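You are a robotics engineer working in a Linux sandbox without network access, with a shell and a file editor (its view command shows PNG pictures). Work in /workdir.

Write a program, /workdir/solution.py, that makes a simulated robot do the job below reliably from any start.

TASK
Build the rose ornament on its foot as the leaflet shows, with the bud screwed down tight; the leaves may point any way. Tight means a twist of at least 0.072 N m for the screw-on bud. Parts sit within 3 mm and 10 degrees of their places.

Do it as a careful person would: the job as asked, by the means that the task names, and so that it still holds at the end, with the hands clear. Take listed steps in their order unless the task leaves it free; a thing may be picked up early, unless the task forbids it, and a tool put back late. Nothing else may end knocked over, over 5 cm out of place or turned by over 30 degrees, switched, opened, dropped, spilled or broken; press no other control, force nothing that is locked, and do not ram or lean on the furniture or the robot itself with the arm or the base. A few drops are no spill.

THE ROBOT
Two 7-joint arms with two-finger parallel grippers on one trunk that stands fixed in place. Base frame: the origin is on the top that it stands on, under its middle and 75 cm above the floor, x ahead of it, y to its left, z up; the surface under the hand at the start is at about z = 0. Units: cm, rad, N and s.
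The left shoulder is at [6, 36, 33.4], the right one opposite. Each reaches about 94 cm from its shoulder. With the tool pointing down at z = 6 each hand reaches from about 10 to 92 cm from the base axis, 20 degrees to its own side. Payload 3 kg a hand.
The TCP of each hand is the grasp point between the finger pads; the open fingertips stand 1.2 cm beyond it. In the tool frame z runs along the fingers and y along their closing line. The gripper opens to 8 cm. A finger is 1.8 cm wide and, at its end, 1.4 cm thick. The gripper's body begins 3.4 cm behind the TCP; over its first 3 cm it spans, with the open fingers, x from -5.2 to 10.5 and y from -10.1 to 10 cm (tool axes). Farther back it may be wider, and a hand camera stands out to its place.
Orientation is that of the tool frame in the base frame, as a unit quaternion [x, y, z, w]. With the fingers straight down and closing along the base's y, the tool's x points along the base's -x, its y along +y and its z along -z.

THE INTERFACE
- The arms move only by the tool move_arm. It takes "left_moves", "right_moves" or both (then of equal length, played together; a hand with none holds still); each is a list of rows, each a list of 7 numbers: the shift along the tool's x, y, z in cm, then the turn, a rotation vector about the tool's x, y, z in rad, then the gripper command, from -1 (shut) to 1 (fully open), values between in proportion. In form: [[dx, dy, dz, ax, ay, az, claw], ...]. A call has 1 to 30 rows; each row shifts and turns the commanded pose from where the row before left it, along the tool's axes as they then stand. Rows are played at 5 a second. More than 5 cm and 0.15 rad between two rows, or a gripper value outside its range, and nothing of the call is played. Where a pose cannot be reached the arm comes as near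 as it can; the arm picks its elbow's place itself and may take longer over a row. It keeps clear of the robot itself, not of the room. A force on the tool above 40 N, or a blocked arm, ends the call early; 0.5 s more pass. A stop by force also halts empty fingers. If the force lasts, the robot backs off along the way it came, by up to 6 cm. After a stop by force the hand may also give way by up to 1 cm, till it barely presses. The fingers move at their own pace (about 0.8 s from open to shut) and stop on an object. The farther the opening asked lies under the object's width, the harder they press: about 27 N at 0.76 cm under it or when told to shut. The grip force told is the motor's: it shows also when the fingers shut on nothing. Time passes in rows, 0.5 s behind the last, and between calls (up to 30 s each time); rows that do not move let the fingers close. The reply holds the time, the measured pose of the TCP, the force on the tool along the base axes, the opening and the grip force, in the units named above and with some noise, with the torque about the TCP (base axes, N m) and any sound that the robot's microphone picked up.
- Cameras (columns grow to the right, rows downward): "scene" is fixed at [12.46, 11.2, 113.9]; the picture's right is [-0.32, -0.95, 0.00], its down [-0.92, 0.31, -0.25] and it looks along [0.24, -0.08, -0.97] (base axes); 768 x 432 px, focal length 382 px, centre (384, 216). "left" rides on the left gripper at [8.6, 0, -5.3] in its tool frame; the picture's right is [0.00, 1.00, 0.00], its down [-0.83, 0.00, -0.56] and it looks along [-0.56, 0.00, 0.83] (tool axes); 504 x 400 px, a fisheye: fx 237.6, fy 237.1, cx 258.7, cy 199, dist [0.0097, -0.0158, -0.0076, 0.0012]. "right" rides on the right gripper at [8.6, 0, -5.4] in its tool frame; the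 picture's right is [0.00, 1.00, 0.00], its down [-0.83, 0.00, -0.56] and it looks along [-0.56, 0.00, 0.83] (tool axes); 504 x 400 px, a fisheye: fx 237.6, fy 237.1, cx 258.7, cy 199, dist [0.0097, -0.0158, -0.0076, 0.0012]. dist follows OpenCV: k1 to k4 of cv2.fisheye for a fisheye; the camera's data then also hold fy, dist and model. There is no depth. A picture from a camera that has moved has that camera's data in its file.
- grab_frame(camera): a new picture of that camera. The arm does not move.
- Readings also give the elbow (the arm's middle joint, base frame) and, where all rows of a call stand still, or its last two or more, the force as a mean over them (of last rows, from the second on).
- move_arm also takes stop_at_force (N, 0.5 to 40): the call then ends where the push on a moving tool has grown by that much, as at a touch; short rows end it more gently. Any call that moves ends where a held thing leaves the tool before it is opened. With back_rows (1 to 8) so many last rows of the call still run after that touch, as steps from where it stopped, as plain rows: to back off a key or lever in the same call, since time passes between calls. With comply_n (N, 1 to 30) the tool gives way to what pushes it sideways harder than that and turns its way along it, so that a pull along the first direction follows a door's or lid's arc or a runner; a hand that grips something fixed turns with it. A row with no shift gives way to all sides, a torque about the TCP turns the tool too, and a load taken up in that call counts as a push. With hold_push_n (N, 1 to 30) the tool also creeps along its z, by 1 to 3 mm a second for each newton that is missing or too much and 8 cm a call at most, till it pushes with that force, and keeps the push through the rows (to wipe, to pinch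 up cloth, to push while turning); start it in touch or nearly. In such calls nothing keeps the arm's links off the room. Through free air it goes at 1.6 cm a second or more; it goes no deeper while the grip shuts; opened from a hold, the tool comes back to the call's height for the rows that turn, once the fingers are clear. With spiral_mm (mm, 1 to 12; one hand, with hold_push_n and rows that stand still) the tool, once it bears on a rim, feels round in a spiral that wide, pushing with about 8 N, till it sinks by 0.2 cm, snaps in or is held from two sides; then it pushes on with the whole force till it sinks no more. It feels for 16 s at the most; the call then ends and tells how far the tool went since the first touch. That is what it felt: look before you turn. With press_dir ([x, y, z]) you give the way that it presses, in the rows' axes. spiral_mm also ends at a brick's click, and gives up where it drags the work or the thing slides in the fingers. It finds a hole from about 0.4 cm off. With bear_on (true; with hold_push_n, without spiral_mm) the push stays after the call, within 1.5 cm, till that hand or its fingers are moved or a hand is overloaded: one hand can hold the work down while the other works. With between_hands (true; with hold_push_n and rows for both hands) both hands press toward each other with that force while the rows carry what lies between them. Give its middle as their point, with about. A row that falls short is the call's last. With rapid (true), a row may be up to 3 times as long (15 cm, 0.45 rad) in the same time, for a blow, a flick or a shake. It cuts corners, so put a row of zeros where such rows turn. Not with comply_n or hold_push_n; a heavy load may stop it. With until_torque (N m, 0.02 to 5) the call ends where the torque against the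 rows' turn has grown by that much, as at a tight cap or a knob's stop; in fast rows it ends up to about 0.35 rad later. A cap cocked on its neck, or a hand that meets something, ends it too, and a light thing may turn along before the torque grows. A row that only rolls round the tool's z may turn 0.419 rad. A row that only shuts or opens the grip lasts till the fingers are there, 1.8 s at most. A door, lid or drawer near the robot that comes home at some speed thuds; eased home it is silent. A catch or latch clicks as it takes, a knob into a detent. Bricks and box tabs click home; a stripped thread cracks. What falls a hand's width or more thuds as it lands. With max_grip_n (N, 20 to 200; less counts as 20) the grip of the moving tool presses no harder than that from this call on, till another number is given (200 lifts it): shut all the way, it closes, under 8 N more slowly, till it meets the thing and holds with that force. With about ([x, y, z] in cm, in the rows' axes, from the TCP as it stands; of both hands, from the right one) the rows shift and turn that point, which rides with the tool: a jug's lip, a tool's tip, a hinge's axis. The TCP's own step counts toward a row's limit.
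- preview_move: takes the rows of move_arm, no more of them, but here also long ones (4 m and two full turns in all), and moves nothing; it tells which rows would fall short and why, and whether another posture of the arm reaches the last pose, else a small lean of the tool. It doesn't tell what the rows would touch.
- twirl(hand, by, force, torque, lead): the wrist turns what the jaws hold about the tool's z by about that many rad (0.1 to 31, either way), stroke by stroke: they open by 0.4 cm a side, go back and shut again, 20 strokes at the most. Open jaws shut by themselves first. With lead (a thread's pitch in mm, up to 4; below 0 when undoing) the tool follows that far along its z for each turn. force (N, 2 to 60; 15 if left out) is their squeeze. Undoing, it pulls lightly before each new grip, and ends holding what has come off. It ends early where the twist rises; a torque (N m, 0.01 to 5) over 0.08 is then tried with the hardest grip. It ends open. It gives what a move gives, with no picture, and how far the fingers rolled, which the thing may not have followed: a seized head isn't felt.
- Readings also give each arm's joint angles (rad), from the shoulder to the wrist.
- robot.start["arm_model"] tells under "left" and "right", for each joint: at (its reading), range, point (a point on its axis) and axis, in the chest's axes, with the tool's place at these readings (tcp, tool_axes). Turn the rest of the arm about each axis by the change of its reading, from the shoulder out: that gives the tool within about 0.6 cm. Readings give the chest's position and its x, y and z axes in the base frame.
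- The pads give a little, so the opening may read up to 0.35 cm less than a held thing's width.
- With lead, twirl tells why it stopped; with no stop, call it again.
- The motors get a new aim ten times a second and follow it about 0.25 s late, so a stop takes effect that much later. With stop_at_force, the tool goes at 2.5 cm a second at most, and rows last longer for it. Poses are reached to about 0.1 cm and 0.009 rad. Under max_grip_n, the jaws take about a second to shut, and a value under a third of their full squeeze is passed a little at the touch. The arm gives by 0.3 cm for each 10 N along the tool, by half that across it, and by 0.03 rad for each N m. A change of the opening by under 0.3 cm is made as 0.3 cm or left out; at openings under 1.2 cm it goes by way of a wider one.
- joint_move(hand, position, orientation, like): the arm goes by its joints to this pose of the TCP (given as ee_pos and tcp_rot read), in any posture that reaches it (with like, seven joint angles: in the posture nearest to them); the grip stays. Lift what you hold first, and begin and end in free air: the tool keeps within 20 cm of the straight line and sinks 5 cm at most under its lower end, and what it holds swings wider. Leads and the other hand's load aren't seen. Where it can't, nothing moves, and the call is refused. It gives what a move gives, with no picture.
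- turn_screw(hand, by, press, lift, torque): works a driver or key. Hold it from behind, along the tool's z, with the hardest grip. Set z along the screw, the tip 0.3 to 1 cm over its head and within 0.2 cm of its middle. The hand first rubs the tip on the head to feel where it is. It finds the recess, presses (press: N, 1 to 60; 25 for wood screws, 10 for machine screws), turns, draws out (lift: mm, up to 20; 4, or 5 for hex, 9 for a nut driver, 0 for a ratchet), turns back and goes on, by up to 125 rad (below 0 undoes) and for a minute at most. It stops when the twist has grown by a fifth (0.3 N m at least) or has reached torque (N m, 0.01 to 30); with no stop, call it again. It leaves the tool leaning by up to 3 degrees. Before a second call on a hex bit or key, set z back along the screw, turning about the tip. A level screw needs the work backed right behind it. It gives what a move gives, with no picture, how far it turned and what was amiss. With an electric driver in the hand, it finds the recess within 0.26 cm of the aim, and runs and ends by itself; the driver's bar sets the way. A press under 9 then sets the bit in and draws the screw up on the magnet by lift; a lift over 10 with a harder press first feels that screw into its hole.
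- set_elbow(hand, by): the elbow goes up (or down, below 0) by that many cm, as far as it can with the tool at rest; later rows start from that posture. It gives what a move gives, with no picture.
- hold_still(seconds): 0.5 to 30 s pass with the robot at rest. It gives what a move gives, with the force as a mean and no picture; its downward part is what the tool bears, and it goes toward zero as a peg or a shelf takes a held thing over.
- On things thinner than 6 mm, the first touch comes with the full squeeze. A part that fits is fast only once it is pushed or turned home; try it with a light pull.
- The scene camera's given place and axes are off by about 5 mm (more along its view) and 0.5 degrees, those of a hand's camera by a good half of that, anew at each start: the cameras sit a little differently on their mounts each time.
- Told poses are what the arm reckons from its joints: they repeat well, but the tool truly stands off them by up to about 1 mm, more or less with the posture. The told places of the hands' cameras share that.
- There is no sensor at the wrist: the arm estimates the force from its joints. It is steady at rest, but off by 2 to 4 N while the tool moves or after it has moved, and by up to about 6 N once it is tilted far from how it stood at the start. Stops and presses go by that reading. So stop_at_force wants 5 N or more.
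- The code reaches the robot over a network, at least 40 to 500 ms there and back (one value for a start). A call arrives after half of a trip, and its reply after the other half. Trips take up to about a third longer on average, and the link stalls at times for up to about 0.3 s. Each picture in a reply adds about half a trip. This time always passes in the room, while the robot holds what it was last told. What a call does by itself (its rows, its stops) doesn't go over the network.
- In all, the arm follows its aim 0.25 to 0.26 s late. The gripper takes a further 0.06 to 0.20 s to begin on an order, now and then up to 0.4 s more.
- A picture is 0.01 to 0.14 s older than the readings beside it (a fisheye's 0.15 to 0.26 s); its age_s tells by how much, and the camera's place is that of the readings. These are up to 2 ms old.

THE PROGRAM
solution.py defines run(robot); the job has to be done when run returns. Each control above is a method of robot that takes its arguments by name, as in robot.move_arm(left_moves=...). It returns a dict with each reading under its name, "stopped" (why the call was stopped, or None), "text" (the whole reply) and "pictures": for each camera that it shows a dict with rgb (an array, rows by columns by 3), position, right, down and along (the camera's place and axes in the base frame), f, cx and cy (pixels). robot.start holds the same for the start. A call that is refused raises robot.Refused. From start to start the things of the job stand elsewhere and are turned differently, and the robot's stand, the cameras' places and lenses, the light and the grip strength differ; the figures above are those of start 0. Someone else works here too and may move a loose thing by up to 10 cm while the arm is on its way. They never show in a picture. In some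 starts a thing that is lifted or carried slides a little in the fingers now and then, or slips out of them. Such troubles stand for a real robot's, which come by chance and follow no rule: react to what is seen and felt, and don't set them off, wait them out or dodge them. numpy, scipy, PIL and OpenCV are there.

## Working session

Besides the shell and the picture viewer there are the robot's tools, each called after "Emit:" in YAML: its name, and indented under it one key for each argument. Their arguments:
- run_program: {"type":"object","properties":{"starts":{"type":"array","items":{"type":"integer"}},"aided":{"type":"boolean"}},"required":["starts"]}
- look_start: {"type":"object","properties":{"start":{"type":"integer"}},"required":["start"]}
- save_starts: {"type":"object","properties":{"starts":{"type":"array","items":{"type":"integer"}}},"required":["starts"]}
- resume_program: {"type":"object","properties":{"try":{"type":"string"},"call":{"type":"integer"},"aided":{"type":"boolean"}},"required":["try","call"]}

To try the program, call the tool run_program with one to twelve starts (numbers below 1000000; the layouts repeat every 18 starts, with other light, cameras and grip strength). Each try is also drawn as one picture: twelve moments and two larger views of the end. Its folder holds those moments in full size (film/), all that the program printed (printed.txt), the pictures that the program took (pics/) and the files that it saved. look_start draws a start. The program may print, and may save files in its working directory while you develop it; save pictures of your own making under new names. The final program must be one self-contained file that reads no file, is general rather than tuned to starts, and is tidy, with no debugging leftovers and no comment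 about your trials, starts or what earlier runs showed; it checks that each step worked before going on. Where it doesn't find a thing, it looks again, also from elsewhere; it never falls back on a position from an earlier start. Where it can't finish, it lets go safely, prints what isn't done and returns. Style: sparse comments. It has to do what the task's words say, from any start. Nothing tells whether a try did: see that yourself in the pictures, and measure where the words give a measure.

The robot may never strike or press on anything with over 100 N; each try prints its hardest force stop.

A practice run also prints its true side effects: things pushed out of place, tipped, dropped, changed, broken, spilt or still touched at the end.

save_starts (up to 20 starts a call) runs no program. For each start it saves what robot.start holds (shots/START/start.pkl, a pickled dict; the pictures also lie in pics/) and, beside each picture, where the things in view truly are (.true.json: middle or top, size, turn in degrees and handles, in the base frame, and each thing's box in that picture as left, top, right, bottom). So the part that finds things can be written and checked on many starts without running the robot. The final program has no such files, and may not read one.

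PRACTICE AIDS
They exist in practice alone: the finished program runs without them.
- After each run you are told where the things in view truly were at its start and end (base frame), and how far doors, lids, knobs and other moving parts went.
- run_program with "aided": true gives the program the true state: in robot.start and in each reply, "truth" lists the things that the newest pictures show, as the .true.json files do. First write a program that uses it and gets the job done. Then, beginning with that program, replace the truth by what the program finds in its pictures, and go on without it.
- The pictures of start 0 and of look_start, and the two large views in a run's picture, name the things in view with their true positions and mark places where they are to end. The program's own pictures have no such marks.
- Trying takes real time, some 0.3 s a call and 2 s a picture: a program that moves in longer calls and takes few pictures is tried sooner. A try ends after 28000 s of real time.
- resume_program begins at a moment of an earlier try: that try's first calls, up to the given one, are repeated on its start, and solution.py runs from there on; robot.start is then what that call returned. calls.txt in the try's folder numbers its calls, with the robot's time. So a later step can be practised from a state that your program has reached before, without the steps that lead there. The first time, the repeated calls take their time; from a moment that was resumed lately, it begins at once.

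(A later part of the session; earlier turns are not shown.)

```bash
cd /workdir && cat src/a_geo.py src/b_kin.py src/c_cam.py src/d_rig.py
```

```text
import itertools
import math
from collections import Counter, namedtuple
from contextlib import suppress
from operator import itemgetter

import cv2
import numpy as np
from scipy import ndimage
from scipy.sparse.csgraph import dijkstra
from scipy.spatial import cKDTree
from scipy.spatial.transform import Rotation

X, Y, Z = np.eye(3)
DEG = math.pi / 180
FIFTH = 2 * math.pi / 5
HANDS = ("left", "right")
first = itemgetter(0)


def other(hand):
    return HANDS[hand == "left"]


def unit(v):
    v = np.asarray(v, float)
    return v / (np.linalg.norm(v, axis=-1, keepdims=True) + 1e-12)


def rot(vector):
    return Rotation.from_rotvec(vector).as_matrix()


def rotvec(matrix):
    return Rotation.from_matrix(matrix).as_rotvec()


def pose(turn=None, at=(0, 0, 0)):
    T = np.eye(4)
    if turn is not None:
        T[:3, :3] = turn
    T[:3, 3] = at
    return T


def inv(T):
    return np.linalg.inv(T)


def apply(T, points):
    return np.asarray(points, float) @ np.swapaxes(T[..., :3, :3], -1, -2) + T[..., None, :3, 3]


def shifted(T, by):
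    T = np.array(T)
    T[..., :3, 3] += by
    return T


def backed(tool, by):
    return shifted(tool, -np.asarray(by)[..., None] * tool[..., :3, 2])


def at_height(T, z):
    return shifted(T, (z - T[..., 2, 3])[..., None] * Z)


def frame(z, y):
    """Axes with the given z, and y as near to the given one as can be."""
    z = unit(z)
    x = unit(np.cross(y, z))
    return np.column_stack([x, np.cross(z, x), z])


def heading(angle):
    return np.array([math.cos(angle), math.sin(angle), 0.0])


def yaw_of(T):
    return math.atan2(T[1, 0], T[0, 0])


def angle_between(a, b):
    return math.acos(float(np.clip(unit(a) @ unit(b), -1, 1)))


def wrap(angle, period=2 * math.pi):
    return (angle + period / 2) % period - period / 2


def gap(A, B):
    return np.linalg.norm(A[:3, 3] - B[:3, 3]), np.linalg.norm(rotvec(A[:3, :3].T @ B[:3, :3]))


def blend(A, B, share):
    turn = A[:3, :3] @ rot(share * rotvec(A[:3, :3].T @ B[:3, :3]))
    return pose(turn, A[:3, 3] + share * (B[:3, 3] - A[:3, 3]))


def spiral(step, count):
    """Level offsets that cover a disc evenly, from its middle outward."""
    return [step * math.sqrt(k) * heading(2.4 * k) for k in range(1, count + 1)]


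def lattice(x, y, z, step):
    return np.stack(np.meshgrid(*(np.arange(*ends, step, dtype=np.float32) for ends in (x, y, z)), indexing="ij"), -1)


# The robot keeps its hands this far from the axis on which an arm stands.
PEDESTAL = 10.4


class Arm:
    """Kinematics of one arm, and balls that enclose its links."""

    def __init__(self, start, hand):
        model = start["arm_model"][hand]
        chest, axes = np.array(start["chest position"]), np.array(start["chest axes"])
        self.at = np.array(model["at"])
        self.low, self.high = np.array(model["range"]).T
        self.point = np.array(model["point"]) @ axes + chest
        self.axis = unit(np.array(model["axis"]) @ axes)
        tool_axes = np.array(model["tool_axes"]) @ axes
        self.tool = pose(frame(tool_axes[2], tool_axes[1]), np.array(model["tcp"]) @ axes + chest)
        self.shoulder = self.point[0]
        self.side = np.sign(self.shoulder[1])
        self.link, self.centre, self.radius = self._balls()

    def _balls(self):
        p, a = self.point, self.axis
        upper = unit(p[2] - p[0])
        fore = a[4] * np.sign(a[4] @ (p[4] - p[3]))
        tool = self.tool
        balls = [(0, p[0] - h * Z, PEDESTAL) for h in (30, 25, 20, 15, 10)]
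        balls += [(0, p[0] - 27 * Z - 8 * X, 11.5)]
        balls += [(1, p[0] + s * a[1], 6.5) for s in (-7, 0, 7)]
        balls += [(2, p[0] + s * upper, 6.5) for s in (8, 16, 24)]
        balls += [(3, p[3] + s * a[3], 6.5) for s in (-5.5, 0, 5.5)]
        balls += [(4, p[4] - s * fore, 6.2) for s in (33, 27, 21)]
        balls += [(5, p[4] - s * fore + t * a[5], r) for s, t, r in ((15, 6, 4.5), (8, 8.5, 4.5), (0, 4.5, 5.5), (0, 9, 5.6))]
        balls += [(6, p[4], 5.5)]
        balls += [(7, apply(tool, [[0, 0, -z]])[0], 5.2) for z in (25, 19, 13)]
        balls += [(7, apply(tool, [[0, y, -7]])[0], 4.0) for y in (-7, -2.5, 2.5, 7)]
        balls += [(7, apply(tool, [[8.6, 0, -6]])[0], 2.8), (7, apply(tool, [[4, 0, -8.5]])[0], 2.5)]
        balls += [(7, apply(tool, [[0, y, -1]])[0], 2.2) for y in (-4, 0, 4)]
        return (np.array(column) for column in zip(*balls))

    def links(self, q):
        """The motion of every link from the posture in which the model was given."""
        q = np.atleast_2d(q)
        chain = [np.tile(np.eye(4), (len(q), 1, 1))]
        for j in range(7):
            step = chain[0].copy()
            K = np.cross(np.eye(3), self.axis[j])
            d = (q[:, j] - self.at[j])[:, None, None]
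            step[:, :3, :3] += np.sin(d) * K + (1 - np.cos(d)) * (K @ K)
            step[:, :3, 3] = self.point[j] - step[:, :3, :3] @ self.point[j]
            chain.append(chain[-1] @ step)
        return np.stack(chain, 1)

    def tool_at(self, q):
        return self.links(q)[:, 7] @ self.tool

    def balls(self, q):
        M = self.links(q)[:, self.link]
        return np.einsum("nbij,bj->nbi", M[..., :3, :3], self.centre) + M[..., :3, 3]

    def slack(self, q):
        """Each posture's distance to the nearest end of a joint's range; the elbow needs less."""
        room = np.minimum(q - self.low, self.high - q)
        return (room * [1, 1, 1, 2.5, 1, 1, 1]).min(-1)

    def solve(self, goals, q, rounds=45, relax=True):
        """Postures that reach the goals, found from q. Returns them and which ones got there."""
        q = np.array(q, float)
        for i in range(rounds):
            M = self.links(q)
            T = M[:, 7] @ self.tool
            axes = np.einsum("njab,jb->nja", M[:, :7, :3, :3], self.axis)
            points = np.einsum("njab,jb->nja", M[:, :7, :3, :3], self.point) + M[:, :7, :3, 3]
            turn = rotvec(goals[:, :3, :3] @ np.swapaxes(T[:, :3, :3], 1, 2))
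            error = np.concatenate([(goals[:, :3, 3] - T[:, :3, 3]) / 30, turn], 1)
            J = np.swapaxes(np.concatenate([np.cross(axes, T[:, None, :3, 3] - points) / 30, axes], 2), 1, 2)
            pull = np.zeros_like(q)
            if relax and i < rounds - 8:
                pull = np.maximum(0, self.low + 0.5 - q) - np.maximum(0, q - self.high + 0.5)
                pull[:, 3] = 0
                pull[:, 2] -= 0.25 * q[:, 2]
            rest = error - np.einsum("nij,nj->ni", J, pull)
            gain = np.linalg.solve(J @ np.swapaxes(J, 1, 2) + 1e-3 * np.eye(6), rest[..., None])[..., 0]
            step = np.einsum("nij,ni->nj", J, gain) + pull
            step *= np.minimum(1, 0.4 / (np.abs(step).max(1, keepdims=True) + 1e-9))
            q = np.clip(q + step, self.low + 0.02, self.high - 0.02)
        return q, np.abs(error).max(1) < 2e-3

    def postures(self, goals):
        """For each goal the easiest posture with the elbow up, and whether there is one."""
        goals = np.asarray(goals)
        wrist = goals[:, :3, 3] - 20 * goals[:, :3, 2] - self.shoulder
        seeds = np.tile([0, 0.1, 0, 2.1, 0, 0.9, 0], (len(goals), 3, 1)).astype(float)
        seeds[..., 0] = (np.arctan2(wrist[:, 1], wrist[:, 0]) * self.axis[0, 2])[:, None]
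        seeds[..., 6] = self.low[6] + (self.high[6] - self.low[6]) * np.array([0.17, 0.5, 0.83])
        q, found = self.solve(np.repeat(goals, 3, 0), seeds.reshape(-1, 7))
        strain = np.where(found, self.strain(q), np.inf).reshape(-1, 3)
        best = strain.argmin(1)
        rows = np.arange(len(goals))
        return q.reshape(-1, 3, 7)[rows, best], np.isfinite(strain[rows, best])

    def strain(self, q):
        near_end = np.maximum(0, 0.5 - self.slack(q))
        return 8 * near_end ** 2 + 0.3 * q[:, 2] ** 2 + 0.15 * q[:, 4] ** 2 + np.maximum(0, 0.9 - q[:, 3]) ** 2


def tints(rgb):
    logs = np.log(cv2.GaussianBlur(rgb.astype(np.float32), (0, 0), 0.7) + 3)
    return np.stack([logs[..., 0] - logs[..., 1], logs[..., 2] - logs[..., 1]], -1)


def commonest(values):
    centre = np.median(values, 0)
    for reach in (0.15, 0.08, 0.05, 0.04, 0.04, 0.04):
        apart = np.linalg.norm(values - centre, axis=1)
        centre = values[apart <= max(reach, apart.min())].mean(0)
    return centre


def ramp(values, low, high):
    return np.clip((values - low) / (high - low), 0, 1).astype(np.float32)


def sample(image, pixels):
    pixels = np.asarray(pixels, np.float32)
    flat = pixels.reshape(-1, 2)
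    padded = np.zeros((-(-len(flat) // 1024) * 1024 or 1024, 2), np.float32)
    padded[:len(flat)] = flat
    out = cv2.remap(image, padded.reshape(-1, 1024, 2), None, cv2.INTER_LINEAR, borderMode=cv2.BORDER_REPLICATE)
    return out.reshape((-1,) + image.shape[2:])[:len(flat)].reshape(pixels.shape[:-1] + image.shape[2:])


# A finger as boxes: half its width, then from and to outward of the pad's face, then from and to along the tool.
FINGER = np.array([[0.9, 0.0, 1.45, -0.8, 1.2], [1.0, 0.6, 2.2, -1.8, -0.6], [1.05, 1.2, 2.65, -3.5, -1.6],
                   [1.05, 0.0, 2.65, -4.5, -3.0]])


def finger_boxes(opening):
    boxes = []
    for half, inner, outer, back, front in FINGER:
        boxes.append([[-half, opening / 2 + inner, back], [half, opening / 2 + outer, front]])
        boxes.append([[-half, -opening / 2 - outer, back], [half, -opening / 2 - inner, front]])
    return np.array(boxes)


def told_pose(picture):
    return pose(frame(picture["along"], picture["down"]), picture["position"])


class View:
    """One picture of a hand's fisheye, whose place in the tool's axes is given."""

    def __init__(self, picture, tool, opening, camera, table_tint):
        self.rgb = np.asarray(picture["rgb"])
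        self.T = pose(told_pose(picture)[:3, :3], (tool @ camera)[:3, 3])
        self.tool, self.opening, self.table_tint = tool, opening, table_tint
        self.focal = np.array([picture["f"], picture["fy"]])
        self.middle = np.array([picture["cx"], picture["cy"]])
        self.dist = np.array(picture["dist"])
        self.size = np.array(self.rgb.shape[1::-1])
        self.smooth = cv2.GaussianBlur(self.rgb.astype(np.float32), (0, 0), 0.6)
        self._masks = {}

    @property
    def eye(self):
        return self.T[:3, 3]

    def _spread(self, theta):
        k, t = self.dist, theta * theta
        return 1 + t * (k[0] + t * (k[1] + t * (k[2] + t * k[3])))

    def project(self, points):
        c = (np.asarray(points, float) - self.eye) @ self.T[:3, :3]
        r = np.hypot(c[..., 0], c[..., 1]) + 1e-9
        theta = np.arctan2(r, c[..., 2])
        scale = theta * self._spread(np.minimum(theta, 1.3)) / r
        return self.middle + self.focal * c[..., :2] * scale[..., None]

    def rays(self, pixels):
        d = (np.asarray(pixels, float) - self.middle) / self.focal
        r = np.linalg.norm(d, axis=-1) + 1e-9
        theta = r
        for _ in range(4):
            theta = r / self._spread(theta)
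        local = np.concatenate([d * (np.sin(theta) / r)[..., None], np.cos(theta)[..., None]], -1)
        return local @ self.T[:3, :3].T

    def on_level(self, pixels, z):
        rays = self.rays(pixels)
        return self.eye + rays * ((z - self.eye[2]) / np.minimum(rays[..., 2], -1e-3))[..., None]

    def framed(self, pixels):
        inside = ((pixels > 3) & (pixels < self.size - 4)).all(-1)
        return inside & (np.linalg.norm(pixels - self.middle, axis=-1) < 0.99 * self.focal[0])

    def sees(self, points, margin=0.12):
        """Which points are in the picture and not behind the camera's own hand."""
        back = inv(self.tool)
        eye, local = apply(back, [self.eye])[0], apply(back, points)
        boxes = np.concatenate([finger_boxes(self.opening), [[[-3.2, -10.3, -12], [2.2, 10.3, -3.6]]]])
        way = local - eye
        way[np.abs(way) < 1e-9] = 1e-9
        a = (boxes[:, 0] - margin - eye) / way[:, None]
        b = (boxes[:, 1] + margin - eye) / way[:, None]
        enter, leave = np.minimum(a, b).max(-1), np.maximum(a, b).min(-1)
        return self.framed(self.project(points)) & ~((enter < leave) & (enter < 1) & (leave > 0)).any(1)

    def mask(self, colour):
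        """How much each pixel has the named colour, judged against the table's own."""
        if not self._masks:
            red, blue = np.moveaxis(tints(self.rgb) - self.table_tint, -1, 0)
            purple, pale = 0.8 * red + 0.6 * blue, 0.8 * blue - 0.6 * red
            lit = ramp(self.smooth.max(-1), 10, 22)
            plain = ramp(-np.abs(purple), -0.13, -0.08)
            pink = ramp(blue + 0.33 * red, 0.12, 0.21) * ramp(red, 0.06, 0.16) * lit
            self._masks = {"green": ramp(-purple, 0.13, 0.29) * lit,
                           "pink": pink,
                           "crimson": pink * ramp(purple, 0.3, 0.6),
                           "white": plain * ramp(pale, 0.05, 0.13) * ramp(self.smooth.max(-1), 50, 70),
                           "wood": plain * ramp(-pale, -0.07, -0.03) * lit}
        return self._masks[colour]

    def open_pixels(self):
        """One where the picture shows the room and not the camera's own hand."""
        pixels = np.stack(np.meshgrid(*(np.arange(1.5, n, 4) for n in self.size)), -1)
        seen = self.sees(self.eye + 30 * self.rays(pixels.reshape(-1, 2)), 0.35).reshape(pixels.shape[:2])
        return cv2.resize(cv2.erode(seen.astype(np.float32), np.ones((3, 3))), tuple(map(int, self.size)))

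    def depth_of(self, points):
        """How far off the nearest of the points is in each pixel; zero where there is none."""
        image, far = np.zeros(self.rgb.shape[:2], np.float32), np.linalg.norm(points - self.eye, axis=1)
        for pixel, d in sorted(zip(self.project(points), far), key=itemgetter(1), reverse=True):
            cv2.circle(image, tuple(map(int, pixel.round())), int(3.5 + 0.4 * self.focal[0] / d), float(d), -1)
        return image


MAST = np.array([[-2 - 0.2 * z, 0, z] for z in range(4, 110, 5)])


def joint_span(a, b):
    """How far two postures are apart; the wrist's joints count less."""
    return (np.abs(a - b) * [1, 1, 1, 1, 0.7, 0.7, 0.3]).max(-1)


class Trouble(Exception):
    """A step did not go as planned."""


class Rig:
    """The robot's two arms: readings, plain moves, and planned travel among what has been seen."""

    def __init__(self, robot):
        self.robot = robot
        self.reading = robot.start
        self.arms = {hand: Arm(robot.start, hand) for hand in HANDS}
        self.claw = dict.fromkeys(HANDS, 1.0)
        self.load = dict.fromkeys(HANDS)
        self.table_tint = dict.fromkeys(HANDS)
        self.camera = {hand: inv(self.tool(hand)) @ told_pose(robot.start["pictures"][hand]) for hand in HANDS}
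        self.obstacles = cKDTree([[0, 0, -50]])
        self.unreached = {hand: [] for hand in HANDS}

    def tool(self, hand):
        return pose(Rotation.from_quat(self.reading[hand + "_tcp_rot"]).as_matrix(), self.reading[hand + "_ee_pos"])

    def joints(self, hand):
        return np.array(self.reading[hand + "_joint angles"])

    def opening(self, hand):
        return self.reading[hand + "_grip_width"]

    def view(self, hand, reply):
        return View(reply["pictures"][hand], self.tool(hand), self.opening(hand), self.camera[hand], self.table_tint[hand])

    def look(self, hand):
        self.reading = self.robot.hold_still(seconds=0.5)
        return self.view(hand, self.robot.grab_frame(camera=hand))

    def calibrate(self, hand, views):
        """Learns the camera's mount and the table's colour from views with open fingers."""
        places = lattice((14, 56), (-54, 54), (0, 1), 1).reshape(-1, 3)
        self.table_tint[hand] = commonest(np.concatenate(
            [sample(tints(view.rgb), view.project(places[view.sees(places, 0.5)])) for view in views]))
        mount = mount_from_pads(views)
        self.camera[hand] = self.camera[hand] @ mount
        for view in views:
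            view.T, view.table_tint = view.T @ mount, self.table_tint[hand]

    def play(self, hand, rows, **options):
        rows = [[float(v) for v in row] for row in rows]
        for i in range(0, len(rows), 30):
            self.reading = self.robot.move_arm(**{hand + "_moves": rows[i:i + 30]}, **options)
            if self.reading["stopped"]:
                return False
        return True

    def rows(self, hand, way, step):
        here, rows = self.tool(hand), []
        for goal in way:
            far, turn = gap(here, goal)
            n = max(1, math.ceil(far / step), math.ceil(turn / min(0.14, 0.05 * step + 0.02)))
            poses = [blend(here, goal, i / n) for i in range(n + 1)]
            for a, b in zip(poses, poses[1:]):
                d = inv(a) @ b
                rows.append([*d[:3, 3], *rotvec(d[:3, :3]), self.claw[hand]])
            here = goal
        return rows

    def line(self, hand, *way, step=3.0, **options):
        """Straight through the given poses. True if the last one was reached."""
        done = self.play(hand, self.rows(hand, way, step), **options)
        far, turn = gap(self.tool(hand), way[-1])
        return done and far < 0.5 and turn < 0.05

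    def jaws(self, hand, opening, **options):
        self.claw[hand] = float(np.clip(opening / 4 - 1, -1, 1))
        self.play(hand, [[0] * 6 + [self.claw[hand]]], **options)
        return self.opening(hand)

    def roll(self, hand, angle):
        """Rolls the tool about its z until the wrist's last joint reads the angle."""
        arm = self.arms[hand]
        by = (angle - self.joints(hand)[6]) * (arm.axis[6] @ arm.tool[:3, 2])
        self.line(hand, *(self.tool(hand) @ pose(rot(share * by * Z)) for share in (0.33, 0.67, 1)))

    def clearance(self, hand, q, beside=None, near_work=False):
        """The least gap of each posture to the table, what stands on it, and the robot with its other arm beside."""
        arm, twin = self.arms[hand], self.arms[other(hand)]
        balls, radius, link = arm.balls(q), arm.radius, arm.link
        if self.load[hand] is not None and not near_work:
            load = self.load[hand]
            balls = np.concatenate([balls, apply(arm.tool_at(q), load)], 1)
            radius, link = np.append(radius, np.full(len(load), 1.0)), np.append(link, np.full(len(load), 7))

        def between(a, ra, b, rb):
            return (np.linalg.norm(a[:, :, None] - b[:, None], axis=-1) - ra[:, None] - rb).min((1, 2))

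        far, near, moving = link >= 6, link <= 2, link >= 2
        others = twin.balls(self.joints(other(hand)) if beside is None else beside)
        base, links, wrist = (-1.5, 1.5, 0) if near_work else (0.5, 4.2, 3)
        gaps = [between(balls[:, far], radius[far], balls[:, near], (radius + base * (link == 0))[near])]
        gaps.append(between(balls[:, moving], (radius + wrist * (link == 6))[moving],
                            others, twin.radius + np.where(twin.link == 0, base, links)))
        gaps.append(between(balls[:, moving], radius[moving], MAST[None], np.full(len(MAST), 5.0)))
        outer = (link >= 3) & (link < 8 - near_work)
        gaps.append((balls[:, outer, 2] - radius[outer]).min(1) - 1)
        gaps.append((self.obstacles.query(balls[:, outer], distance_upper_bound=15)[0] - radius[outer]).min(1))
        return np.min(gaps, 0)

    def working_room(self, hand, q):
        return self.clearance(hand, q, self.rest(other(hand)), near_work=True)

    def follow(self, hand, q, way):
        """The postures that the arm passes when it goes from q straight through the poses."""
        arm, passed, good = self.arms[hand], [], np.ones(len(q), bool)
        for goals in way:
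            q, found = arm.solve(goals, q, rounds=7, relax=False)
            good &= found
            passed.append(q)
        return np.stack(passed, 1), good

    def stops(self, hand, ends):
        """Postures by which a way between two others may lead, and what speaks against each."""
        arm, rng = self.arms[hand], np.random.default_rng(0)
        stops = [ends, [self.rest(hand, ends[:, 6].mean())]]
        for q, T in zip(ends, arm.tool_at(ends)):
            out = unit((T[:3, 3] - arm.shoulder) * [1, 1, 0])
            tries = np.array([shifted(T, max(4, z - T[2, 3]) * Z + r * out) for z in (20, 32, 42) for r in (-10, 0, 10)])
            stops.append(arm.solve(tries, np.tile(q, (len(tries), 1)), rounds=20, relax=False)[0])
        chance = [q + rng.normal(0, spread, (40, 7)) for q, spread in zip([*ends, ends.mean(0)], (0.2, 0.2, 0.5))]
        stops, chance = np.concatenate(stops), np.clip(np.concatenate(chance), arm.low + 0.1, arm.high - 0.1)
        return np.concatenate([stops, chance]), np.repeat([0.2, 1.0], [len(stops), len(chance)])

    def route(self, hand, goal, barred=()):
        """The stops on a short and clear way to the posture, or None."""
        ends = np.array([self.joints(hand), goal])
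        spare = self.clearance(hand, ends) - 0.3

        def clear(q):
            good = self.clearance(hand, q) >= np.minimum(1.5, (spare + 4 * joint_span(q[:, None], ends)).min(1))
            return np.all([good] + [joint_span(q, middle) > reach for middle, reach in barred], 0)

        def free(a, b):
            return clear(np.linspace(a, b, 3 + int(np.abs(b - a).max() / 0.06))).all()

        if free(*ends):
            return [goal]
        stops, cost = self.stops(hand, ends)
        good = clear(stops) | (np.arange(len(stops)) < 2)
        stops, checked = stops[good], set()
        lengths = joint_span(stops[:, None], stops) + cost[good]
        for _ in range(400):
            far, before = dijkstra(lengths, indices=0, return_predecessors=True)
            if not np.isfinite(far[1]):
                break
            way = [1]
            while way[0] != 0:
                way.insert(0, before[way[0]])
            for leg in set(zip(way, way[1:])) - checked:
                checked.add(leg)
                if not free(*stops[list(leg)]):
                    lengths[leg] = np.inf
            if np.isfinite(lengths[way[:-1], way[1:]]).all():
                return stops[way[1:]]
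        return None

    def rest(self, hand, roll=None):
        return np.array([0.0, -0.7, 0, 1.8, 0, 1.4, self.joints(hand)[6] if roll is None else roll])

    def swing(self, hand, q):
        T = self.arms[hand].tool_at(q)[0]
        self.reading = self.robot.joint_move(hand=hand, position=T[:3, 3].tolist(), like=q.tolist(),
                                             orientation=Rotation.from_matrix(T[:3, :3]).as_quat().tolist())
        if self.reading["stopped"]:
            raise Trouble("the %s arm was stopped: %s" % (hand, self.reading["stopped"]))

    def reach(self, hand, goal):
        """By the joints to a posture, on a way that is clear. False if there is none."""
        barred = []
        while len(barred) < 3 and (way := self.route(hand, goal, barred)) is not None:
            try:
                for stop in way:
                    here = self.joints(hand)
                    for q in np.linspace(here, stop, math.ceil(joint_span(here, stop) / 0.7 + 1e-6) + 1)[1:]:
                        self.swing(hand, q)
                return True
            except self.robot.Refused:
                barred.append(((self.joints(hand) + q) / 2, 0.3 * joint_span(self.joints(hand), q)))
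        self.unreached[hand].append(goal)
        return False

    def travel(self, hand, goal):
        if not self.reach(hand, goal):
            raise Trouble("there is no clear way for the %s arm" % hand)

    def resting(self, hand):
        return np.abs(self.joints(hand) - self.rest(hand)).max() < 0.25

    def use(self, hand):
        """Gives this hand the room: the other one goes to rest."""
        if not self.resting(other(hand)):
            self.travel(other(hand), self.rest(other(hand)))

    def aim(self, hand, target, eye, ahead):
        """The tool's pose with which its camera, at eye, has the target in the middle and the fingers ahead."""
        return pose(frame(np.subtract(target, eye), ahead), eye) @ inv(self.camera[hand])

    def effort(self, hand, q, least=0.5):
        """What speaks against each posture: strained joints, little room, a long way or none."""
        room = self.clearance(hand, q, self.rest(other(hand)))
        cost = self.arms[hand].strain(q) + 0.15 * joint_span(q, self.joints(hand)) + np.interp(room, (0, 3, 5.5), (1.5, 0.5, 0))
        cost += sum(4 * (joint_span(q, goal) < 0.3) for goal in self.unreached[hand])
        return np.where(room > least, cost, np.inf)
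```

```bash
cd /workdir && cat src/e_shape.py src/f_fit.py src/g_parts.py src/h_survey.py
```

```text
KINDS = {"crimson": "pink"}


def lathe(profile, sides=20, bore=None):
    """A surface of revolution from (radius, z) points; those within bore become a pentagon's flats."""
    angle = np.linspace(0, 2 * math.pi, sides + 1)
    rings = []
    for r, z in profile:
        if bore is not None and r <= bore:
            side = np.floor(angle / FIFTH + 1e-9)
            share = (angle / FIFTH - side)[:, None]
            a, b = (np.column_stack([np.cos(k * FIFTH), np.sin(k * FIFTH)]) for k in (side, side + 1))
            ring = r / math.cos(FIFTH / 2) * (a + share * (b - a))
        else:
            ring = r * np.column_stack([np.cos(angle), np.sin(angle)])
        rings.append(np.column_stack([ring, np.full(sides + 1, z)]))
    return np.array(rings)


def tube(outer, inner, height, keyed=False):
    return lathe([(inner, 0), (outer, 0), (outer, height), (inner, height), (inner, 0)], 20, inner if keyed else None)


def leaf(reach, widths, heights, sag, thickness):
    """A leaf along x, as a flat tube round its midrib."""
    across = np.array([0, 0.6, 1, 1, 0.6, 0, -0.6, -1, -1, -0.6, 0])
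    lower = np.array([0, 0, 0, 1, 1, 1, 1, 1, 0, 0, 0])
    x = np.linspace(*reach, len(widths))[:, None]
    y = np.array(widths)[:, None] * across
    z = np.polyval(np.polyfit(np.linspace(*reach, len(heights)), heights, len(heights) - 1), x)
    return np.stack(np.broadcast_arrays(x, y, z - sag * y * y - thickness * lower), -1)[:, ::-1]


def wall(curve, t):
    """Points (radius, z) and outward normals on a cup's wall, a cubic Bezier curve."""
    c, t = np.reshape(curve, (4, 2)), np.asarray(t, float)[..., None]
    point = (1 - t) ** 3 * c[0] + 3 * t * (1 - t) ** 2 * c[1] + 3 * t * t * (1 - t) * c[2] + t ** 3 * c[3]
    along = unit((1 - t) ** 2 * (c[1] - c[0]) + 2 * t * (1 - t) * (c[2] - c[1]) + t * t * (c[3] - c[2]))
    return point, along[..., ::-1] * [1, -1]


def petal(curve, outline, cupping, spiral, thickness):
    """A petal along x: up its outer face and down its inner one."""
    v = np.array([-1, -0.88, -0.66, -0.35, 0, 0.35, 0.66, 0.88, 1])
    top = np.array([*outline[::-1], 1, *outline])
    t = np.array([0, 0.25, 0.45, 0.65, 0.83, 1, 1, 0.83, 0.65, 0.45, 0.25, 0])[:, None] * top
    point, normal = wall(curve, t)
    point = point + normal * (thickness * np.repeat([0.5, -0.5], 6))[:, None, None]
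    radius = point[..., 0] + t * (spiral * v - cupping * v * v)
    angle = v * (FIFTH / 2 + 0.02)
    return np.stack([radius * np.cos(angle), radius * np.sin(angle), point[..., 1]], -1)


def round_about(patch, count, start=0.0):
    return [patch @ rot((start + 2 * math.pi * k / count) * Z).T for k in range(count)]


class Shape:
    """A triangle mesh made of grids of points, with the edges that a camera can see on it."""

    def __init__(self, patches, colour, fold=0):
        self.patches, self.colour, self.fold = patches, colour, fold
        points, faces = [], []
        for patch in patches:
            flat = patch.reshape(-1, 3)
            same = np.array([min(near) for near in cKDTree(flat).query_ball_point(flat, 1e-6)])
            index = (same + sum(map(len, points))).reshape(patch.shape[:2])
            a, b, c, d = index[:-1, :-1], index[:-1, 1:], index[1:, 1:], index[1:, :-1]
            faces += [np.stack(corners, -1).reshape(-1, 3) for corners in ((a, b, c), (a, c, d))]
            points.append(flat)
        self.points, faces = np.concatenate(points), np.concatenate(faces)
        corner = self.points[faces]
        normals = np.cross(corner[:, 1] - corner[:, 0], corner[:, 2] - corner[:, 0])
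        area = np.linalg.norm(normals, axis=1) / 2
        self.faces, self.normals, area = faces[area > 1e-7], unit(normals[area > 1e-7]), area[area > 1e-7]
        sides = {}
        for i, face in enumerate(self.faces.tolist()):
            for k in range(3):
                sides.setdefault(tuple(sorted((face[k], face[k - 1]))), []).append(i)
        ends = np.array([edge for edge, both in sides.items() if len(both) == 2])
        pairs = np.array([both for both in sides.values() if len(both) == 2])
        bend = np.einsum("ij,ij->i", self.normals[pairs[:, 0]], self.normals[pairs[:, 1]])
        ends, pairs, bend = (a[bend < 0.99999] for a in (ends, pairs, bend))
        length = np.linalg.norm(self.points[ends[:, 0]] - self.points[ends[:, 1]], axis=1)
        cuts = np.maximum(1, np.round(length / 0.3)).astype(int)
        which = np.repeat(np.arange(len(ends)), cuts)
        self.ends, self.pairs, self.sharp = ends[which], pairs[which], bend[which] < 0.2
        self.share = np.concatenate([(np.arange(n) + 0.5) / n for n in cuts])[:, None]
        self.length = (length / cuts)[which]
        self.marks = self.marks_on(self.points)
        self.telling = (np.hypot(*self.marks[:, :2].T) > 0.9) | (colour is None)
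        self.along = unit(self.points[self.ends[:, 1]] - self.points[self.ends[:, 0]])
        self.middle = np.array([0, 0, (self.points[:, 2].min() + self.points[:, 2].max()) / 2])
        self.radius = np.linalg.norm(self.points - self.middle, axis=1).max()
        rng = np.random.default_rng(0)
        picked = rng.choice(len(area), int(40 * area.sum()), p=area / area.sum())
        cloud = np.einsum("nk,nkj->nj", rng.dirichlet([1, 1, 1], len(picked)), self.points[self.faces[picked]])
        cloud = np.concatenate([self.marks[self.sharp], cloud])
        self.cloud = cloud[np.sort(np.unique(np.round(cloud / 0.3), axis=0, return_index=True)[1])]

    def marks_on(self, points):
        return points[self.ends[:, 0]] * (1 - self.share) + points[self.ends[:, 1]] * self.share

    def meets(self, T, eye, rays):
        toward = apply(T, [self.middle])[0] - eye
        return bool((np.linalg.norm(np.cross(rays, toward), axis=1) < self.radius).any())

    def depth(self, eye, rays):
        """How far each ray from the eye goes till it meets the shape."""
        corner = self.points[self.faces] - eye
        height = np.einsum("ij,ij->i", corner[:, 0], self.normals)
        front = height < 0
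        corner, rays = corner[front].astype(np.float32), rays.astype(np.float32)
        hit = np.ones((len(rays), len(corner)), bool)
        for k in range(3):
            hit &= rays @ np.cross(corner[:, k], corner[:, k - 1] - corner[:, k]).T >= 0
        ray, face = np.nonzero(hit)
        out = np.full(len(rays), np.inf)
        slope = np.einsum("ij,ij->i", rays[ray], self.normals[front][face])
        np.minimum.at(out, ray, height[front][face] / np.minimum(slope, -1e-9))
        return out

    def edges(self, view, T, inner, hiding=()):
        """The marks on visible edges: their pixels and normals, which of them have to show, how much each
        should stand against another colour, and their weights. Close by, finer edges count and colours less."""
        eye = apply(inv(T), [view.eye])[0]
        close = inner and np.linalg.norm(eye - self.middle) < 16
        facing = np.einsum("nkj,nj->nk", self.normals[self.pairs], eye - self.marks) > 0
        rim = facing[:, 0] != facing[:, 1]
        index = np.flatnonzero(rim | (self.sharp & facing[:, 0]) if inner else rim)
        points = apply(T, self.marks[index])
        seen = view.sees(points) & (self.telling[index] | close)
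        index, points = index[seen], points[seen]
        pixels = view.project(points)
        tangent = (view.project(points + 0.01 * self.along[index] @ T[:3, :3].T) - pixels) / 0.01
        normal = unit(tangent[:, ::-1] * [1, -1])
        faces = self.faces[self.pairs[index, facing[index, 1].astype(int)]]
        toward = view.project(apply(T, self.points[faces].mean(1))) - pixels
        normal *= -np.sign(np.einsum("ij,ij->i", normal, toward))[:, None]
        rays = view.rays(pixels + 0.6 * normal)
        far = np.linalg.norm(points - view.eye, axis=1)
        behind = self.depth(eye, rays @ T[:3, :3]) - far
        outline = np.isinf(behind)
        keep = outline | (behind > np.where(rim[index], 0.4, -0.15)) if inner else outline.copy()
        contrast = outline.copy()
        for shape, U in hiding:
            if not shape.meets(U, view.eye, rays):
                continue
            beyond = shape.depth(apply(inv(U), [view.eye])[0], rays @ U[:3, :3]) - far
            keep &= beyond > -0.15
            contrast &= np.isinf(beyond) | (KINDS.get(shape.colour, shape.colour) != KINDS.get(self.colour, self.colour))
        weight = np.minimum(1, np.linalg.norm(tangent, axis=1) * self.length[index] / 4)
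        keep &= (weight > 0.03) & (contrast | inner)
        due = (outline | (rim[index] & close)) * np.where(contrast | close, 1, 0.4)
        return index[keep], pixels[keep], normal[keep], due[keep], contrast[keep] * (0.6 if close else 1), weight[keep]


BOARD = 0.9
# How far a pose may be off: along x, y and z, then about them.
FLAT = (4, 4, 0.02, 0.008, 0.008, 1.2)
LOOSE = (4, 4, 4, 1.2, 1.2, 1.2)
RESTING = (0.3, 0.3, 0.04, 0.01, 0.01, 0.1)
KNOWN = (0.12, 0.12, 0.12, 0.025, 0.025, 0.025)
SLID = (0.8, 0.8, 0.8, 0.3, 0.3, 0.3)
THREADED = (0.1, 0.1, 1, 0.03, 0.03, 0.4)
SLIDING = (4, 4, 0.004, 0.001, 0.001, 0.001)


def find_edges(view, colour, pixels, normals, contrast, reach):
    """Where along each normal the picture has the edge, and how sure that is."""
    step = 0.5 if reach < 6 else 1.0
    pad = int(2 / step)
    offsets = np.arange(-int(reach / step) - pad, int(reach / step) + pad + 1) * step
    places = pixels[:, None] + offsets[:, None] * normals[:, None]
    side = normals[:, None, ::-1] * [0.8, -0.8]
    profile = sum(sample(view.smooth, places + k * side) for k in (-1, 0, 1)) / 3
    slope = np.linalg.norm(profile[:, 2:] - profile[:, :-2], axis=-1)[:, pad - 1:len(offsets) - pad - 1] / (2 * step)
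    level = np.linalg.norm(profile, axis=-1)[:, pad:-pad] + 60
    strength = slope / (slope + 0.04 * level)
    if colour is not None:
        inside = sample(view.mask(colour), places)
        change = np.clip(inside[:, :-2 * pad] - inside[:, 2 * pad:], 0, 1)
        strength *= 0.7 + contrast[:, None] * (change - 0.7)
    offsets = offsets[pad:-pad]
    peak = np.zeros(slope.shape, bool)
    peak[:, 1:-1] = (slope[:, 1:-1] >= slope[:, :-2]) & (slope[:, 1:-1] > slope[:, 2:])
    best = (strength * peak * np.exp(-(offsets / reach) ** 2)).argmax(1).clip(1, len(offsets) - 2)
    rows = np.arange(len(best))
    a, b, c = (slope[rows, best + k] for k in (-1, 0, 1))
    shift = np.clip(0.5 * (a - c) / np.minimum(a - 2 * b + c, -1e-6), -1, 1)
    return offsets[best] + step * shift, ramp((strength * peak)[rows, best], 0.08, 0.45)


def nudged(T, about, by):
    """T shifted by by[:3] and turned by by[3:] about a point of the body."""
    centre = apply(T, [about])[0]
    turn = rot(by[3:])
    return pose(turn @ T[:3, :3], centre + by[:3] + turn @ (T[:3, 3] - centre))


def fit(shape, T, views, reaches, spread, hiding=(), riders=()):
    """Moves the shape, and those that ride on it, until their edges lie on the edges in the views.

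    Several views may each be off by a little. Returns the pose and the share of the outline that matched."""
    moved, score = np.zeros(6 + 2 * len(views)), 0.0
    stiffness = np.diag(16 / np.square([*spread, *[0.1 if len(views) > 1 else 1e-3] * 2 * len(views)]))
    for reach in reaches:
        centre = apply(T, [shape.middle])[0]
        bodies = [(shape, T)] + [(rider, T @ offset) for rider, offset in riders]
        terms = []
        for (k, view), (body, U) in itertools.product(enumerate(views), bodies):
            before = [both for both in bodies if both[0] is not body] + list(hiding)
            index, pixels, normals, due, contrast, weight = body.edges(view, U, reach <= 3, before)
            if len(index) < 4:
                continue
            offset, sure = find_edges(view, body.colour, pixels, normals, contrast, reach)
            points = apply(U, body.marks[index])
            d = np.stack([np.einsum("ij,ij->i", view.project(points + 0.01 * e) - pixels, normals) / 0.01
                          for e in (X, Y, Z)], 1)
            slip = np.kron(np.eye(len(views))[k], d @ view.T[:3, :2])
            terms.append((np.concatenate([d, np.cross(points - centre, d), slip], 1), offset, weight * sure, weight * due))
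        if not terms:
            return T, 0.0
        J, e, w, n = (np.concatenate(column) for column in zip(*terms))
        by = np.zeros_like(moved)
        for scale in (0.6, 0.3, 0.2):
            W = J.T * (w / (1 + ((e - J @ by) / max(0.5, scale * reach)) ** 2))
            by = np.linalg.solve(W @ J + stiffness, W @ e - stiffness @ moved)
        moved[:6] += by[:6]
        T = nudged(T, shape.middle, by[:6])
        slack = np.maximum(1.3, 0.07 * np.linalg.norm(J[:, :3], axis=1))
        good = (w > 0) * np.exp(-((e - J @ by) / slack) ** 2)
        score = float(n @ good / (n.sum() + 2))
    return T, score


def colour_match(shape, T, views, hiding=()):
    """How much more of the shape's colour the views show just within its outline than just without."""
    steps, weights = [[0]], [[2]]
    for view in views:
        _, pixels, normals, _, contrast, weight = shape.edges(view, T, False, hiding)
        inside, outside = (sample(view.mask(shape.colour), pixels + k * normals) for k in (-2, 3))
        steps.append(np.clip(inside - outside, 0, 1))
        weights.append(weight * contrast)
    return float(np.average(np.concatenate(steps), weights=np.concatenate(weights)))


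def levelled(shape, T, floor):
    """The nearest pose in which the shape stands or lies squarely on the floor."""
    axis = T[:3, 2]
    level = np.sign(axis[2]) * Z if abs(axis[2]) > 0.7 else unit(axis * [1, 1, 0])
    U = nudged(T, shape.middle, np.concatenate([np.zeros(3), angle_between(axis, level) * unit(np.cross(axis, level))]))
    return shifted(U, (floor - apply(U, shape.points)[:, 2].min()) * Z)


def settle(shape, T, views, reaches, hiding=()):
    """Fits a loose part as lying flat on the table or on a board, or else as leaning. Returns a score and the pose."""
    def judged(start, spread, handicap):
        U, score = fit(shape, start, views, reaches, spread, hiding)
        sunk = max(0, -apply(U, shape.points)[:, 2].min())
        return (score + colour_match(shape, U, views, hiding)) / 2 - handicap - 0.2 * sunk, shifted(U, sunk * Z)

    flat = max((judged(levelled(shape, T, floor), FLAT, 0) for floor in (0, BOARD)), key=first)
    return max(flat, *(judged(start, LOOSE, 0.03) for start in (T, flat[1])), key=first)


def between_fingers(shape, T, view):
    """Fits a held part, which may have slid or swung between the pads. Returns a score and the pose."""
    def judged(spread, reaches, x=0, z=0, swing=0):
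        start = view.tool @ pose(rot(swing * Y), (x, 0, z)) @ inv(view.tool) @ T
        U, score = fit(shape, start, [view], (*reaches, 3, 2, 2), spread)
        return score - 0.04 * (spread is SLID) - np.dot(gap(T, U), (0.04, 0.3)), U

    fits = [judged(KNOWN, [5]), judged(SLID, [5]), judged(SLID, [14, 9, 6])]
    if max(map(first, fits)) < 0.76:
        fits += [judged(KNOWN, [4], swing=swing) for swing in np.linspace(-0.33, 0.33, 12)]
        fits += [judged(KNOWN, [4], x, z) for x, z in itertools.product(np.linspace(-0.6, 0.6, 5), repeat=2)]
    if max(map(first, fits)) < 0.7:
        fits += [judged(SLID, [9, 5], *slip) for slip in itertools.product(
            (0, -0.6, 0.6, -1.2, 1.2), (0, -0.8, 0.8, -1.6, 1.6), (0, -0.2, 0.2))]
    return max(fits, key=first)


def mount_from_pads(views):
    """Where a hand's camera sits on its mount, from where it sees the open fingers' dark pads."""
    view = views[0]
    grey = np.log(np.mean([each.smooth.sum(-1) for each in views], 0) + 30)
    face, back = view.opening / 2, view.opening / 2 + 0.9
    corners = np.array([[0.9, face, 0.95], [0.9, back, 0.95], [0.9, back, -0.5], [-0.92, back, -0.5], [-0.92, face, -0.5]])
    share = np.linspace(0.15, 0.85, 8)[:, None]
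    marks = np.concatenate([a + share * (b - a) for a, b in zip(corners, corners[1:])])
    along = np.repeat(unit(np.diff(corners, axis=0)), 8, 0)
    marks = apply(view.tool, np.concatenate([marks, marks * [1, -1, 1]]))
    along = np.concatenate([along, along * [-1, 1, -1]]) @ view.tool[:3, :3].T
    pixels = view.project(marks)
    normals = unit((view.project(marks + 0.01 * along) - pixels)[:, ::-1] * [1, -1])
    normals *= np.sign(((pixels - view.project(marks.reshape(2, -1, 3).mean(1)).repeat(32, 0)) * normals).sum())
    best = np.zeros(3)
    for step, reach in ((0.2, 3), (0.06, 1.5), (0.015, 0.8)):
        tries = best + step * lattice((-6, 7), (-6, 7), (-6, 7), 1).reshape(-1, 3)
        pixels = view.project(marks - tries[:, None] @ view.T[:3, :3].T)
        score = np.minimum(sample(grey, pixels + reach * normals) - sample(grey, pixels - reach * normals), 0.6).mean(1)
        best = np.average(tries, 0, np.exp((score - score.max()) / 0.01))
    return pose(None, best)


def stem_yaw(views, foot, low):
    """The turn of the five-sided stem above the given height, from where its corners show."""
    yaws, radius = np.arange(72) * DEG, 0.78
    across, shifts = np.arange(-44, 45) * 0.025, np.arange(-6, 7) * 0.02
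    zones = [across < -0.7, np.abs(across) < 0.7, across > 0.7]
    total = np.zeros(len(yaws))
    for view in views:
        toward = (view.eye - foot) * [1, 1, 0]
        far, side = np.linalg.norm(toward), np.cross(Z, unit(toward))
        angle = yaws[:, None] + np.arange(5) * FIFTH - math.atan2(toward[1], toward[0])
        corners = radius * np.sin(angle) * far / (far - radius * np.cos(angle)) + shifts[:, None, None]
        seen = far * np.cos(np.maximum(np.abs(wrap(angle)) - FIFTH / 2, 0)) > radius * math.cos(FIFTH / 2)
        votes = np.zeros((len(shifts), len(yaws)))
        for top in np.arange(15.2, low + 1.9, -2):
            axis = foot + np.arange(top - 2, top, 0.1)[:, None] * Z
            if not view.sees(axis, 0.9).all():
                continue
            strip = np.log(sample(view.smooth, view.project(axis[:, None] + across[:, None] * side)) + 20)
            slope = np.median(np.gradient(strip, axis=1), 0)
            blur = np.linalg.norm(axis[10] - view.eye) / view.focal[0]
            basis = np.exp(-0.5 * ((across - corners[..., None]) / blur) ** 2) * seen[..., None]
            basis = np.concatenate([basis, np.broadcast_to(zones, basis.shape[:2] + (3, len(across)))], 2)
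            along = basis @ slope
            explained = (along * np.linalg.solve(basis @ np.swapaxes(basis, 2, 3) + 0.05 * np.eye(8), along)).sum((2, 3))
            votes -= np.log(1.02 * (slope ** 2).sum() - explained + 1e-9)
        total += votes.max(0)
    return yaws[total.argmax()]


def rings_shown(T, view):
    """Above zero if the view shows the rings of the bud's top where T has them, below zero if the end is plain."""
    circle, end = np.array([heading(a) for a in np.arange(0, 6.2, 0.2)]), apply(T, [6.15 * Z])[0]
    facing = unit(view.eye - end) @ T[:3, 2]
    if facing < 0.3 or view.sees(apply(T, 6.15 * Z + circle)).mean() < 0.8:
        return 0.0
    centres = lattice((-0.4, 0.41), (-0.4, 0.41), (0, 0.01), 0.05).reshape(-1, 1, 3)
    inner, groove, outer = (np.log(sample(view.smooth[..., 0], view.project(apply(T, centres + r * circle + z * Z))) + 5)
                            for r, z in ((0.6, 6.3), (0.9, 6.15), (1.2, 6.04)))
    return facing * np.clip(np.median(np.minimum(inner, outer) - groove, 1).max() - 0.04, -0.04, 0.08)


def end_for_end(T):
    return T @ pose(rot(math.pi * X), 6.15 * Z)


def right_way(T, views):
    """Above zero if the bud has its top where T has it, below zero if it lies end for end."""
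    return sum(rings_shown(T, view) - rings_shown(end_for_end(T), view) for view in views)


def cup_shape(curve, phase):
    petals = round_about(petal(curve, (0.97, 0.895, 0.79, 0.7), 0.0, 0.145, 0.24), 5, phase)
    return Shape([tube(1.47, 0.665, 1.19, True)] + petals, "pink", 5)


# The parts in the leaflet's order, each with the height at which its underside belongs.
SEAT = {"long sleeve": 2.8, "leaf collar": 6.8, "short sleeve": 8.6, "sepal star": 11.1,
        "large cup": 12.7, "medium cup": 13.87, "small cup": 15.05, "bud": 16.27}
# Where the stem's five flats end, where the bud stands before it is screwed on, and where the stem ends.
SHOULDER, STUD, STEM_TOP = 15.63, 17.0, 17.5
WALLS = {"large cup": (1.1, 0.15, 5.17, -0.18, 4.52, 2.96, 5.99, 4.47),
         "medium cup": (1.1, 0.15, 4.04, 0.04, 3.19, 2.66, 4.44, 4.36),
         "small cup": (1.1, 0.15, 2.85, -0.04, 2.31, 2.28, 2.94, 4.05)}
SHAPES = {
    "long sleeve": Shape([tube(1.14, 0.845, 3.96)], "green"),
    "leaf collar": Shape([tube(1.3, 0.84, 1.75)] + round_about(leaf(
        (1.0, 6.79), (0.09, 0.84, 1.4, 1.63, 1.5, 1.1, 0.54, 0.02), (0.51, 1.54, 1.94, 1.59), -0.03, 0.23), 2), "green", 2),
    "short sleeve": Shape([tube(1.14, 0.845, 2.46)], "green"),
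    "sepal star": Shape([tube(1.56, 0.66, 1.57, True)] + round_about(leaf(
        (1.45, 3.95), (0.12, 0.62, 0.84, 0.75, 0.41, 0.02), (1.05, 1.28, 1.15), -0.05, 0.26), 5, FIFTH / 2), "green", 5),
    "large cup": cup_shape(WALLS["large cup"], 0),
    "medium cup": cup_shape(WALLS["medium cup"], FIFTH / 2),
    "small cup": cup_shape(WALLS["small cup"], 0),
    "bud": Shape([lathe([(0, 1), (0.43, 1), (0.43, 0), (1.22, 0), (1.5, 0.59), (1.55, 1.2), (1.6, 2.2), (1.62, 3.4),
                         (1.56, 4.7), (1.31, 6.04), (1.1, 6.04), (1.1, 4), (0.72, 4), (0.72, 6.3), (0.48, 6.3), (0.48, 4),
                         (0, 4)], 30)], "crimson"),
    "foot": Shape([lathe([(5.56, 0), (5.56, 0.55), (5.34, 1.46), (4.64, 1.86), (2.5, 1.9), (0, 2)], 40)], "white"),
    "stem": Shape([lathe([(0.635, 2.8), (0.635, SHOULDER), (0, SHOULDER)], 5, 0.635),
                   lathe([(0.63, SHOULDER), (0.35, 16.44), (0.35, 17.44), (0, 17.44)], 12)], None, 5),
}


CELL = 0.4


def lying_ways(name):
    """The ways in which a part may rest on the table: for each, how usual it is and its turns about the vertical."""
    fold = SHAPES[name].fold
    about_axis = np.arange(0, 2 * math.pi / fold, (24 if name in WALLS else 12) * DEG) if fold else [0.0]
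    round_table = np.arange(0, 2 * math.pi if fold else math.pi, 18 * DEG)
    ways = [(0.0, 0, about_axis)]
    if name in WALLS:
        ways += [(0.1, 65, round_table), (0.1, 180, about_axis)]
    elif name == "leaf collar":
        ways += [(0.02, 90, round_table), (0.06, 180, about_axis)]
    elif name == "sepal star":
        ways += [(0.06, 180, about_axis)]
    elif name != "foot":
        ways += [(0.0, 90, round_table)]
    return [(odd, [rot(yaw * Z) @ rot(tilt * DEG * X) for yaw in yaws]) for odd, tilt, yaws in ways]


def middle_of(name, T):
    return apply(T, [SHAPES[name].middle])[0]


def best_rest(name, T, views, reaches, hiding=()):
    """Settles a part from each of the turns about the vertical that look alike from afar."""
    shape, lying = SHAPES[name], abs(T[2, 2]) < 0.7
    yaws = (-24, 0, 24) if name in WALLS else (0, 45, 90, 135) if lying and name == "short sleeve" else (0,)
    starts = [nudged(T, shape.middle, np.array([0, 0, 0, 0, 0, yaw * DEG])) for yaw in yaws]
    return max((settle(shape, start, views, reaches, hiding) for start in starts), key=first)


class Survey:
    """What a set of views from above tells about the things on the table."""

    def __init__(self, views):
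        self.views = views
        self.cells = lattice((-4, 74), (-70, 70), (0.2, 7.4), CELL)
        colours = ("green", "pink", "white", "wood")
        votes = np.zeros(self.cells.shape[:3] + (4,), np.float32)
        for view in views:
            masks = np.stack([view.mask(colour) for colour in colours], -1) * view.open_pixels()[..., None]
            votes += sample(masks, view.project(self.cells))
        doubt = votes.sum(-1) * 0.25 + votes[..., 3] * 1.5 + 0.25
        self.hull = {colour: votes[..., i] / (0.75 * votes[..., i] + doubt) for i, colour in enumerate(colours[:3])}

    def guesses(self, name):
        """Poses in which the part would fill cells of its colour and have none round it."""
        shape = SHAPES[name]
        hull = np.pad(self.hull[KINDS.get(shape.colour, shape.colour)], ((22, 22), (22, 22), (0, 16)))
        near = np.argwhere(ndimage.maximum_filter(hull.max(2), 3) > 0.55)
        near = near[((near >= 22) & (near < np.array(hull.shape[:2]) - 22)).all(1)]
        if not len(near):
            return []
        strides = np.array([hull.shape[1] * hull.shape[2], hull.shape[2], 1])
        around = lattice((-8.4, 8.5), (-8.4, 8.5), (0, 0.1), CELL).reshape(-1, 3)
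        found = []
        for odd, turns in lying_ways(name):
            scores, poses = [], []
            for turn in turns:
                T = pose(turn, -turn @ shape.middle)
                T[2, 3] += 0.6 * (name != "foot") - apply(T, shape.cloud)[:, 2].min()
                cloud = apply(T, shape.cloud)
                apart, nearest = cKDTree(cloud[:, :2]).query(around[:, :2])
                ring = (around + cloud[nearest] * Z)[(apart > 0.7) & (apart < 1.2)]
                means = []
                for points in (cloud, ring):
                    points = points[::1 + len(points) // 70]
                    offsets = np.round((points - 0.2 * Z) / CELL).astype(int) @ strides
                    means.append(hull.ravel()[(near @ strides[:2])[:, None] + offsets].mean(1))
                scores.append(means[0] - means[1] - odd)
                poses.append(T)
            scores, places = np.array(scores), self.cells[near[:, 0] - 22, near[:, 1] - 22, 0] * [1, 1, 0]
            for _ in range(3):
                i, k = np.unravel_index(scores.argmax(), scores.shape)
                found.append((scores[i, k], odd, shifted(poses[i], places[k])))
                scores[:, np.linalg.norm(places - places[k], axis=1) < 3] = -1
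        top = max(score for score, _, _ in found)
        return [guess for guess in found if guess[0] > max(0.3, top - 0.25)]

    def nearest_views(self, point, count=4):
        seeing = [view for view in self.views if view.sees(point[None], 0.5)[0]]
        return sorted(seeing, key=lambda view: np.linalg.norm(view.eye - point))[:count * (len(seeing) > 1)]

    def find(self, names, hiding, refuted):
        """For each named part that is seen, the poses that it may have there, the likeliest first."""
        ranked = []
        for name in names:
            for _, odd, T in self.guesses(name):
                score, T = best_rest(name, T, self.nearest_views(middle_of(name, T)), (5, 3, 2, 2), hiding)
                doubts = sum(n == name and np.linalg.norm(place - middle_of(name, T)) < 1.5 for n, place in refuted)
                ranked.append((score - odd / 2 - 0.1 * doubts, name, odd, T))
        places, found = {}, {}
        for score, name, odd, T in sorted(ranked, key=first, reverse=True):
            middle = middle_of(name, T)
            owner = [n for n, place in places.items() if np.linalg.norm(place - middle) < 2.2]
            if score > 0.56 and name not in places and not owner:
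                places[name], found[name] = middle, [(odd, T)]
            elif owner == [name]:
                found[name].append((odd, T))
        return found

    def uneven(self):
        """Places where the table's top is not plain: the edges of boards, and whatever lies there."""
        places = lattice((20, 68), (-58, 59), (0.4, 0.5), 1.0)[:, :, 0]
        flat = places.reshape(-1, 3)
        seen = np.ma.masked_array([sample(tints(view.rgb) - view.table_tint, view.project(flat)) for view in self.views])
        seen[~np.array([view.sees(flat, 0.5) for view in self.views])] = np.ma.masked
        tint = np.ma.median(seen, 0).filled(9).reshape(places.shape[:2] + (2,))
        return places[(ndimage.morphological_gradient(tint, (3, 3, 1)).max(-1) > 0.06) | (tint[..., 0] > 8)]

    def clutter(self, known):
        """Points in whatever stands on the table, apart from the known points."""
        cells = lattice((-6, 84), (-78, 78), (1.5, 34), 1.0)
        free, hidden = np.zeros((2,) + cells.shape[:3], np.float32)
        for view in self.views:
            grey = np.log(view.smooth.sum(-1) + 60)
            plain = cv2.morphologyEx(grey, cv2.MORPH_GRADIENT, np.ones((3, 3))) < 0.15
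            table = cv2.erode((plain & (view.mask("wood") > 0.5)).astype(np.float32), np.ones((5, 5)))
            depth = view.depth_of(known)
            shown = depth * cv2.dilate(view.mask("pink") + view.mask("green"), np.ones((7, 7))).round().clip(0, 1)
            maps = np.stack([table, depth == 0, shown], -1) * view.open_pixels()[..., None]
            table, uncovered, shown = np.moveaxis(sample(maps, view.project(cells)), -1, 0)
            free += table + (np.linalg.norm(cells - view.eye, axis=-1) < shown - 1)
            hidden += uncovered
        unexplained = (hidden > 1.5) | (cKDTree(known).query(cells, distance_upper_bound=4)[0] > 4)
        filled = (free < 0.5) & unexplained
        return cells[ndimage.binary_dilation(np.logical_and.accumulate(filled, axis=2), iterations=2, mask=filled)]
```

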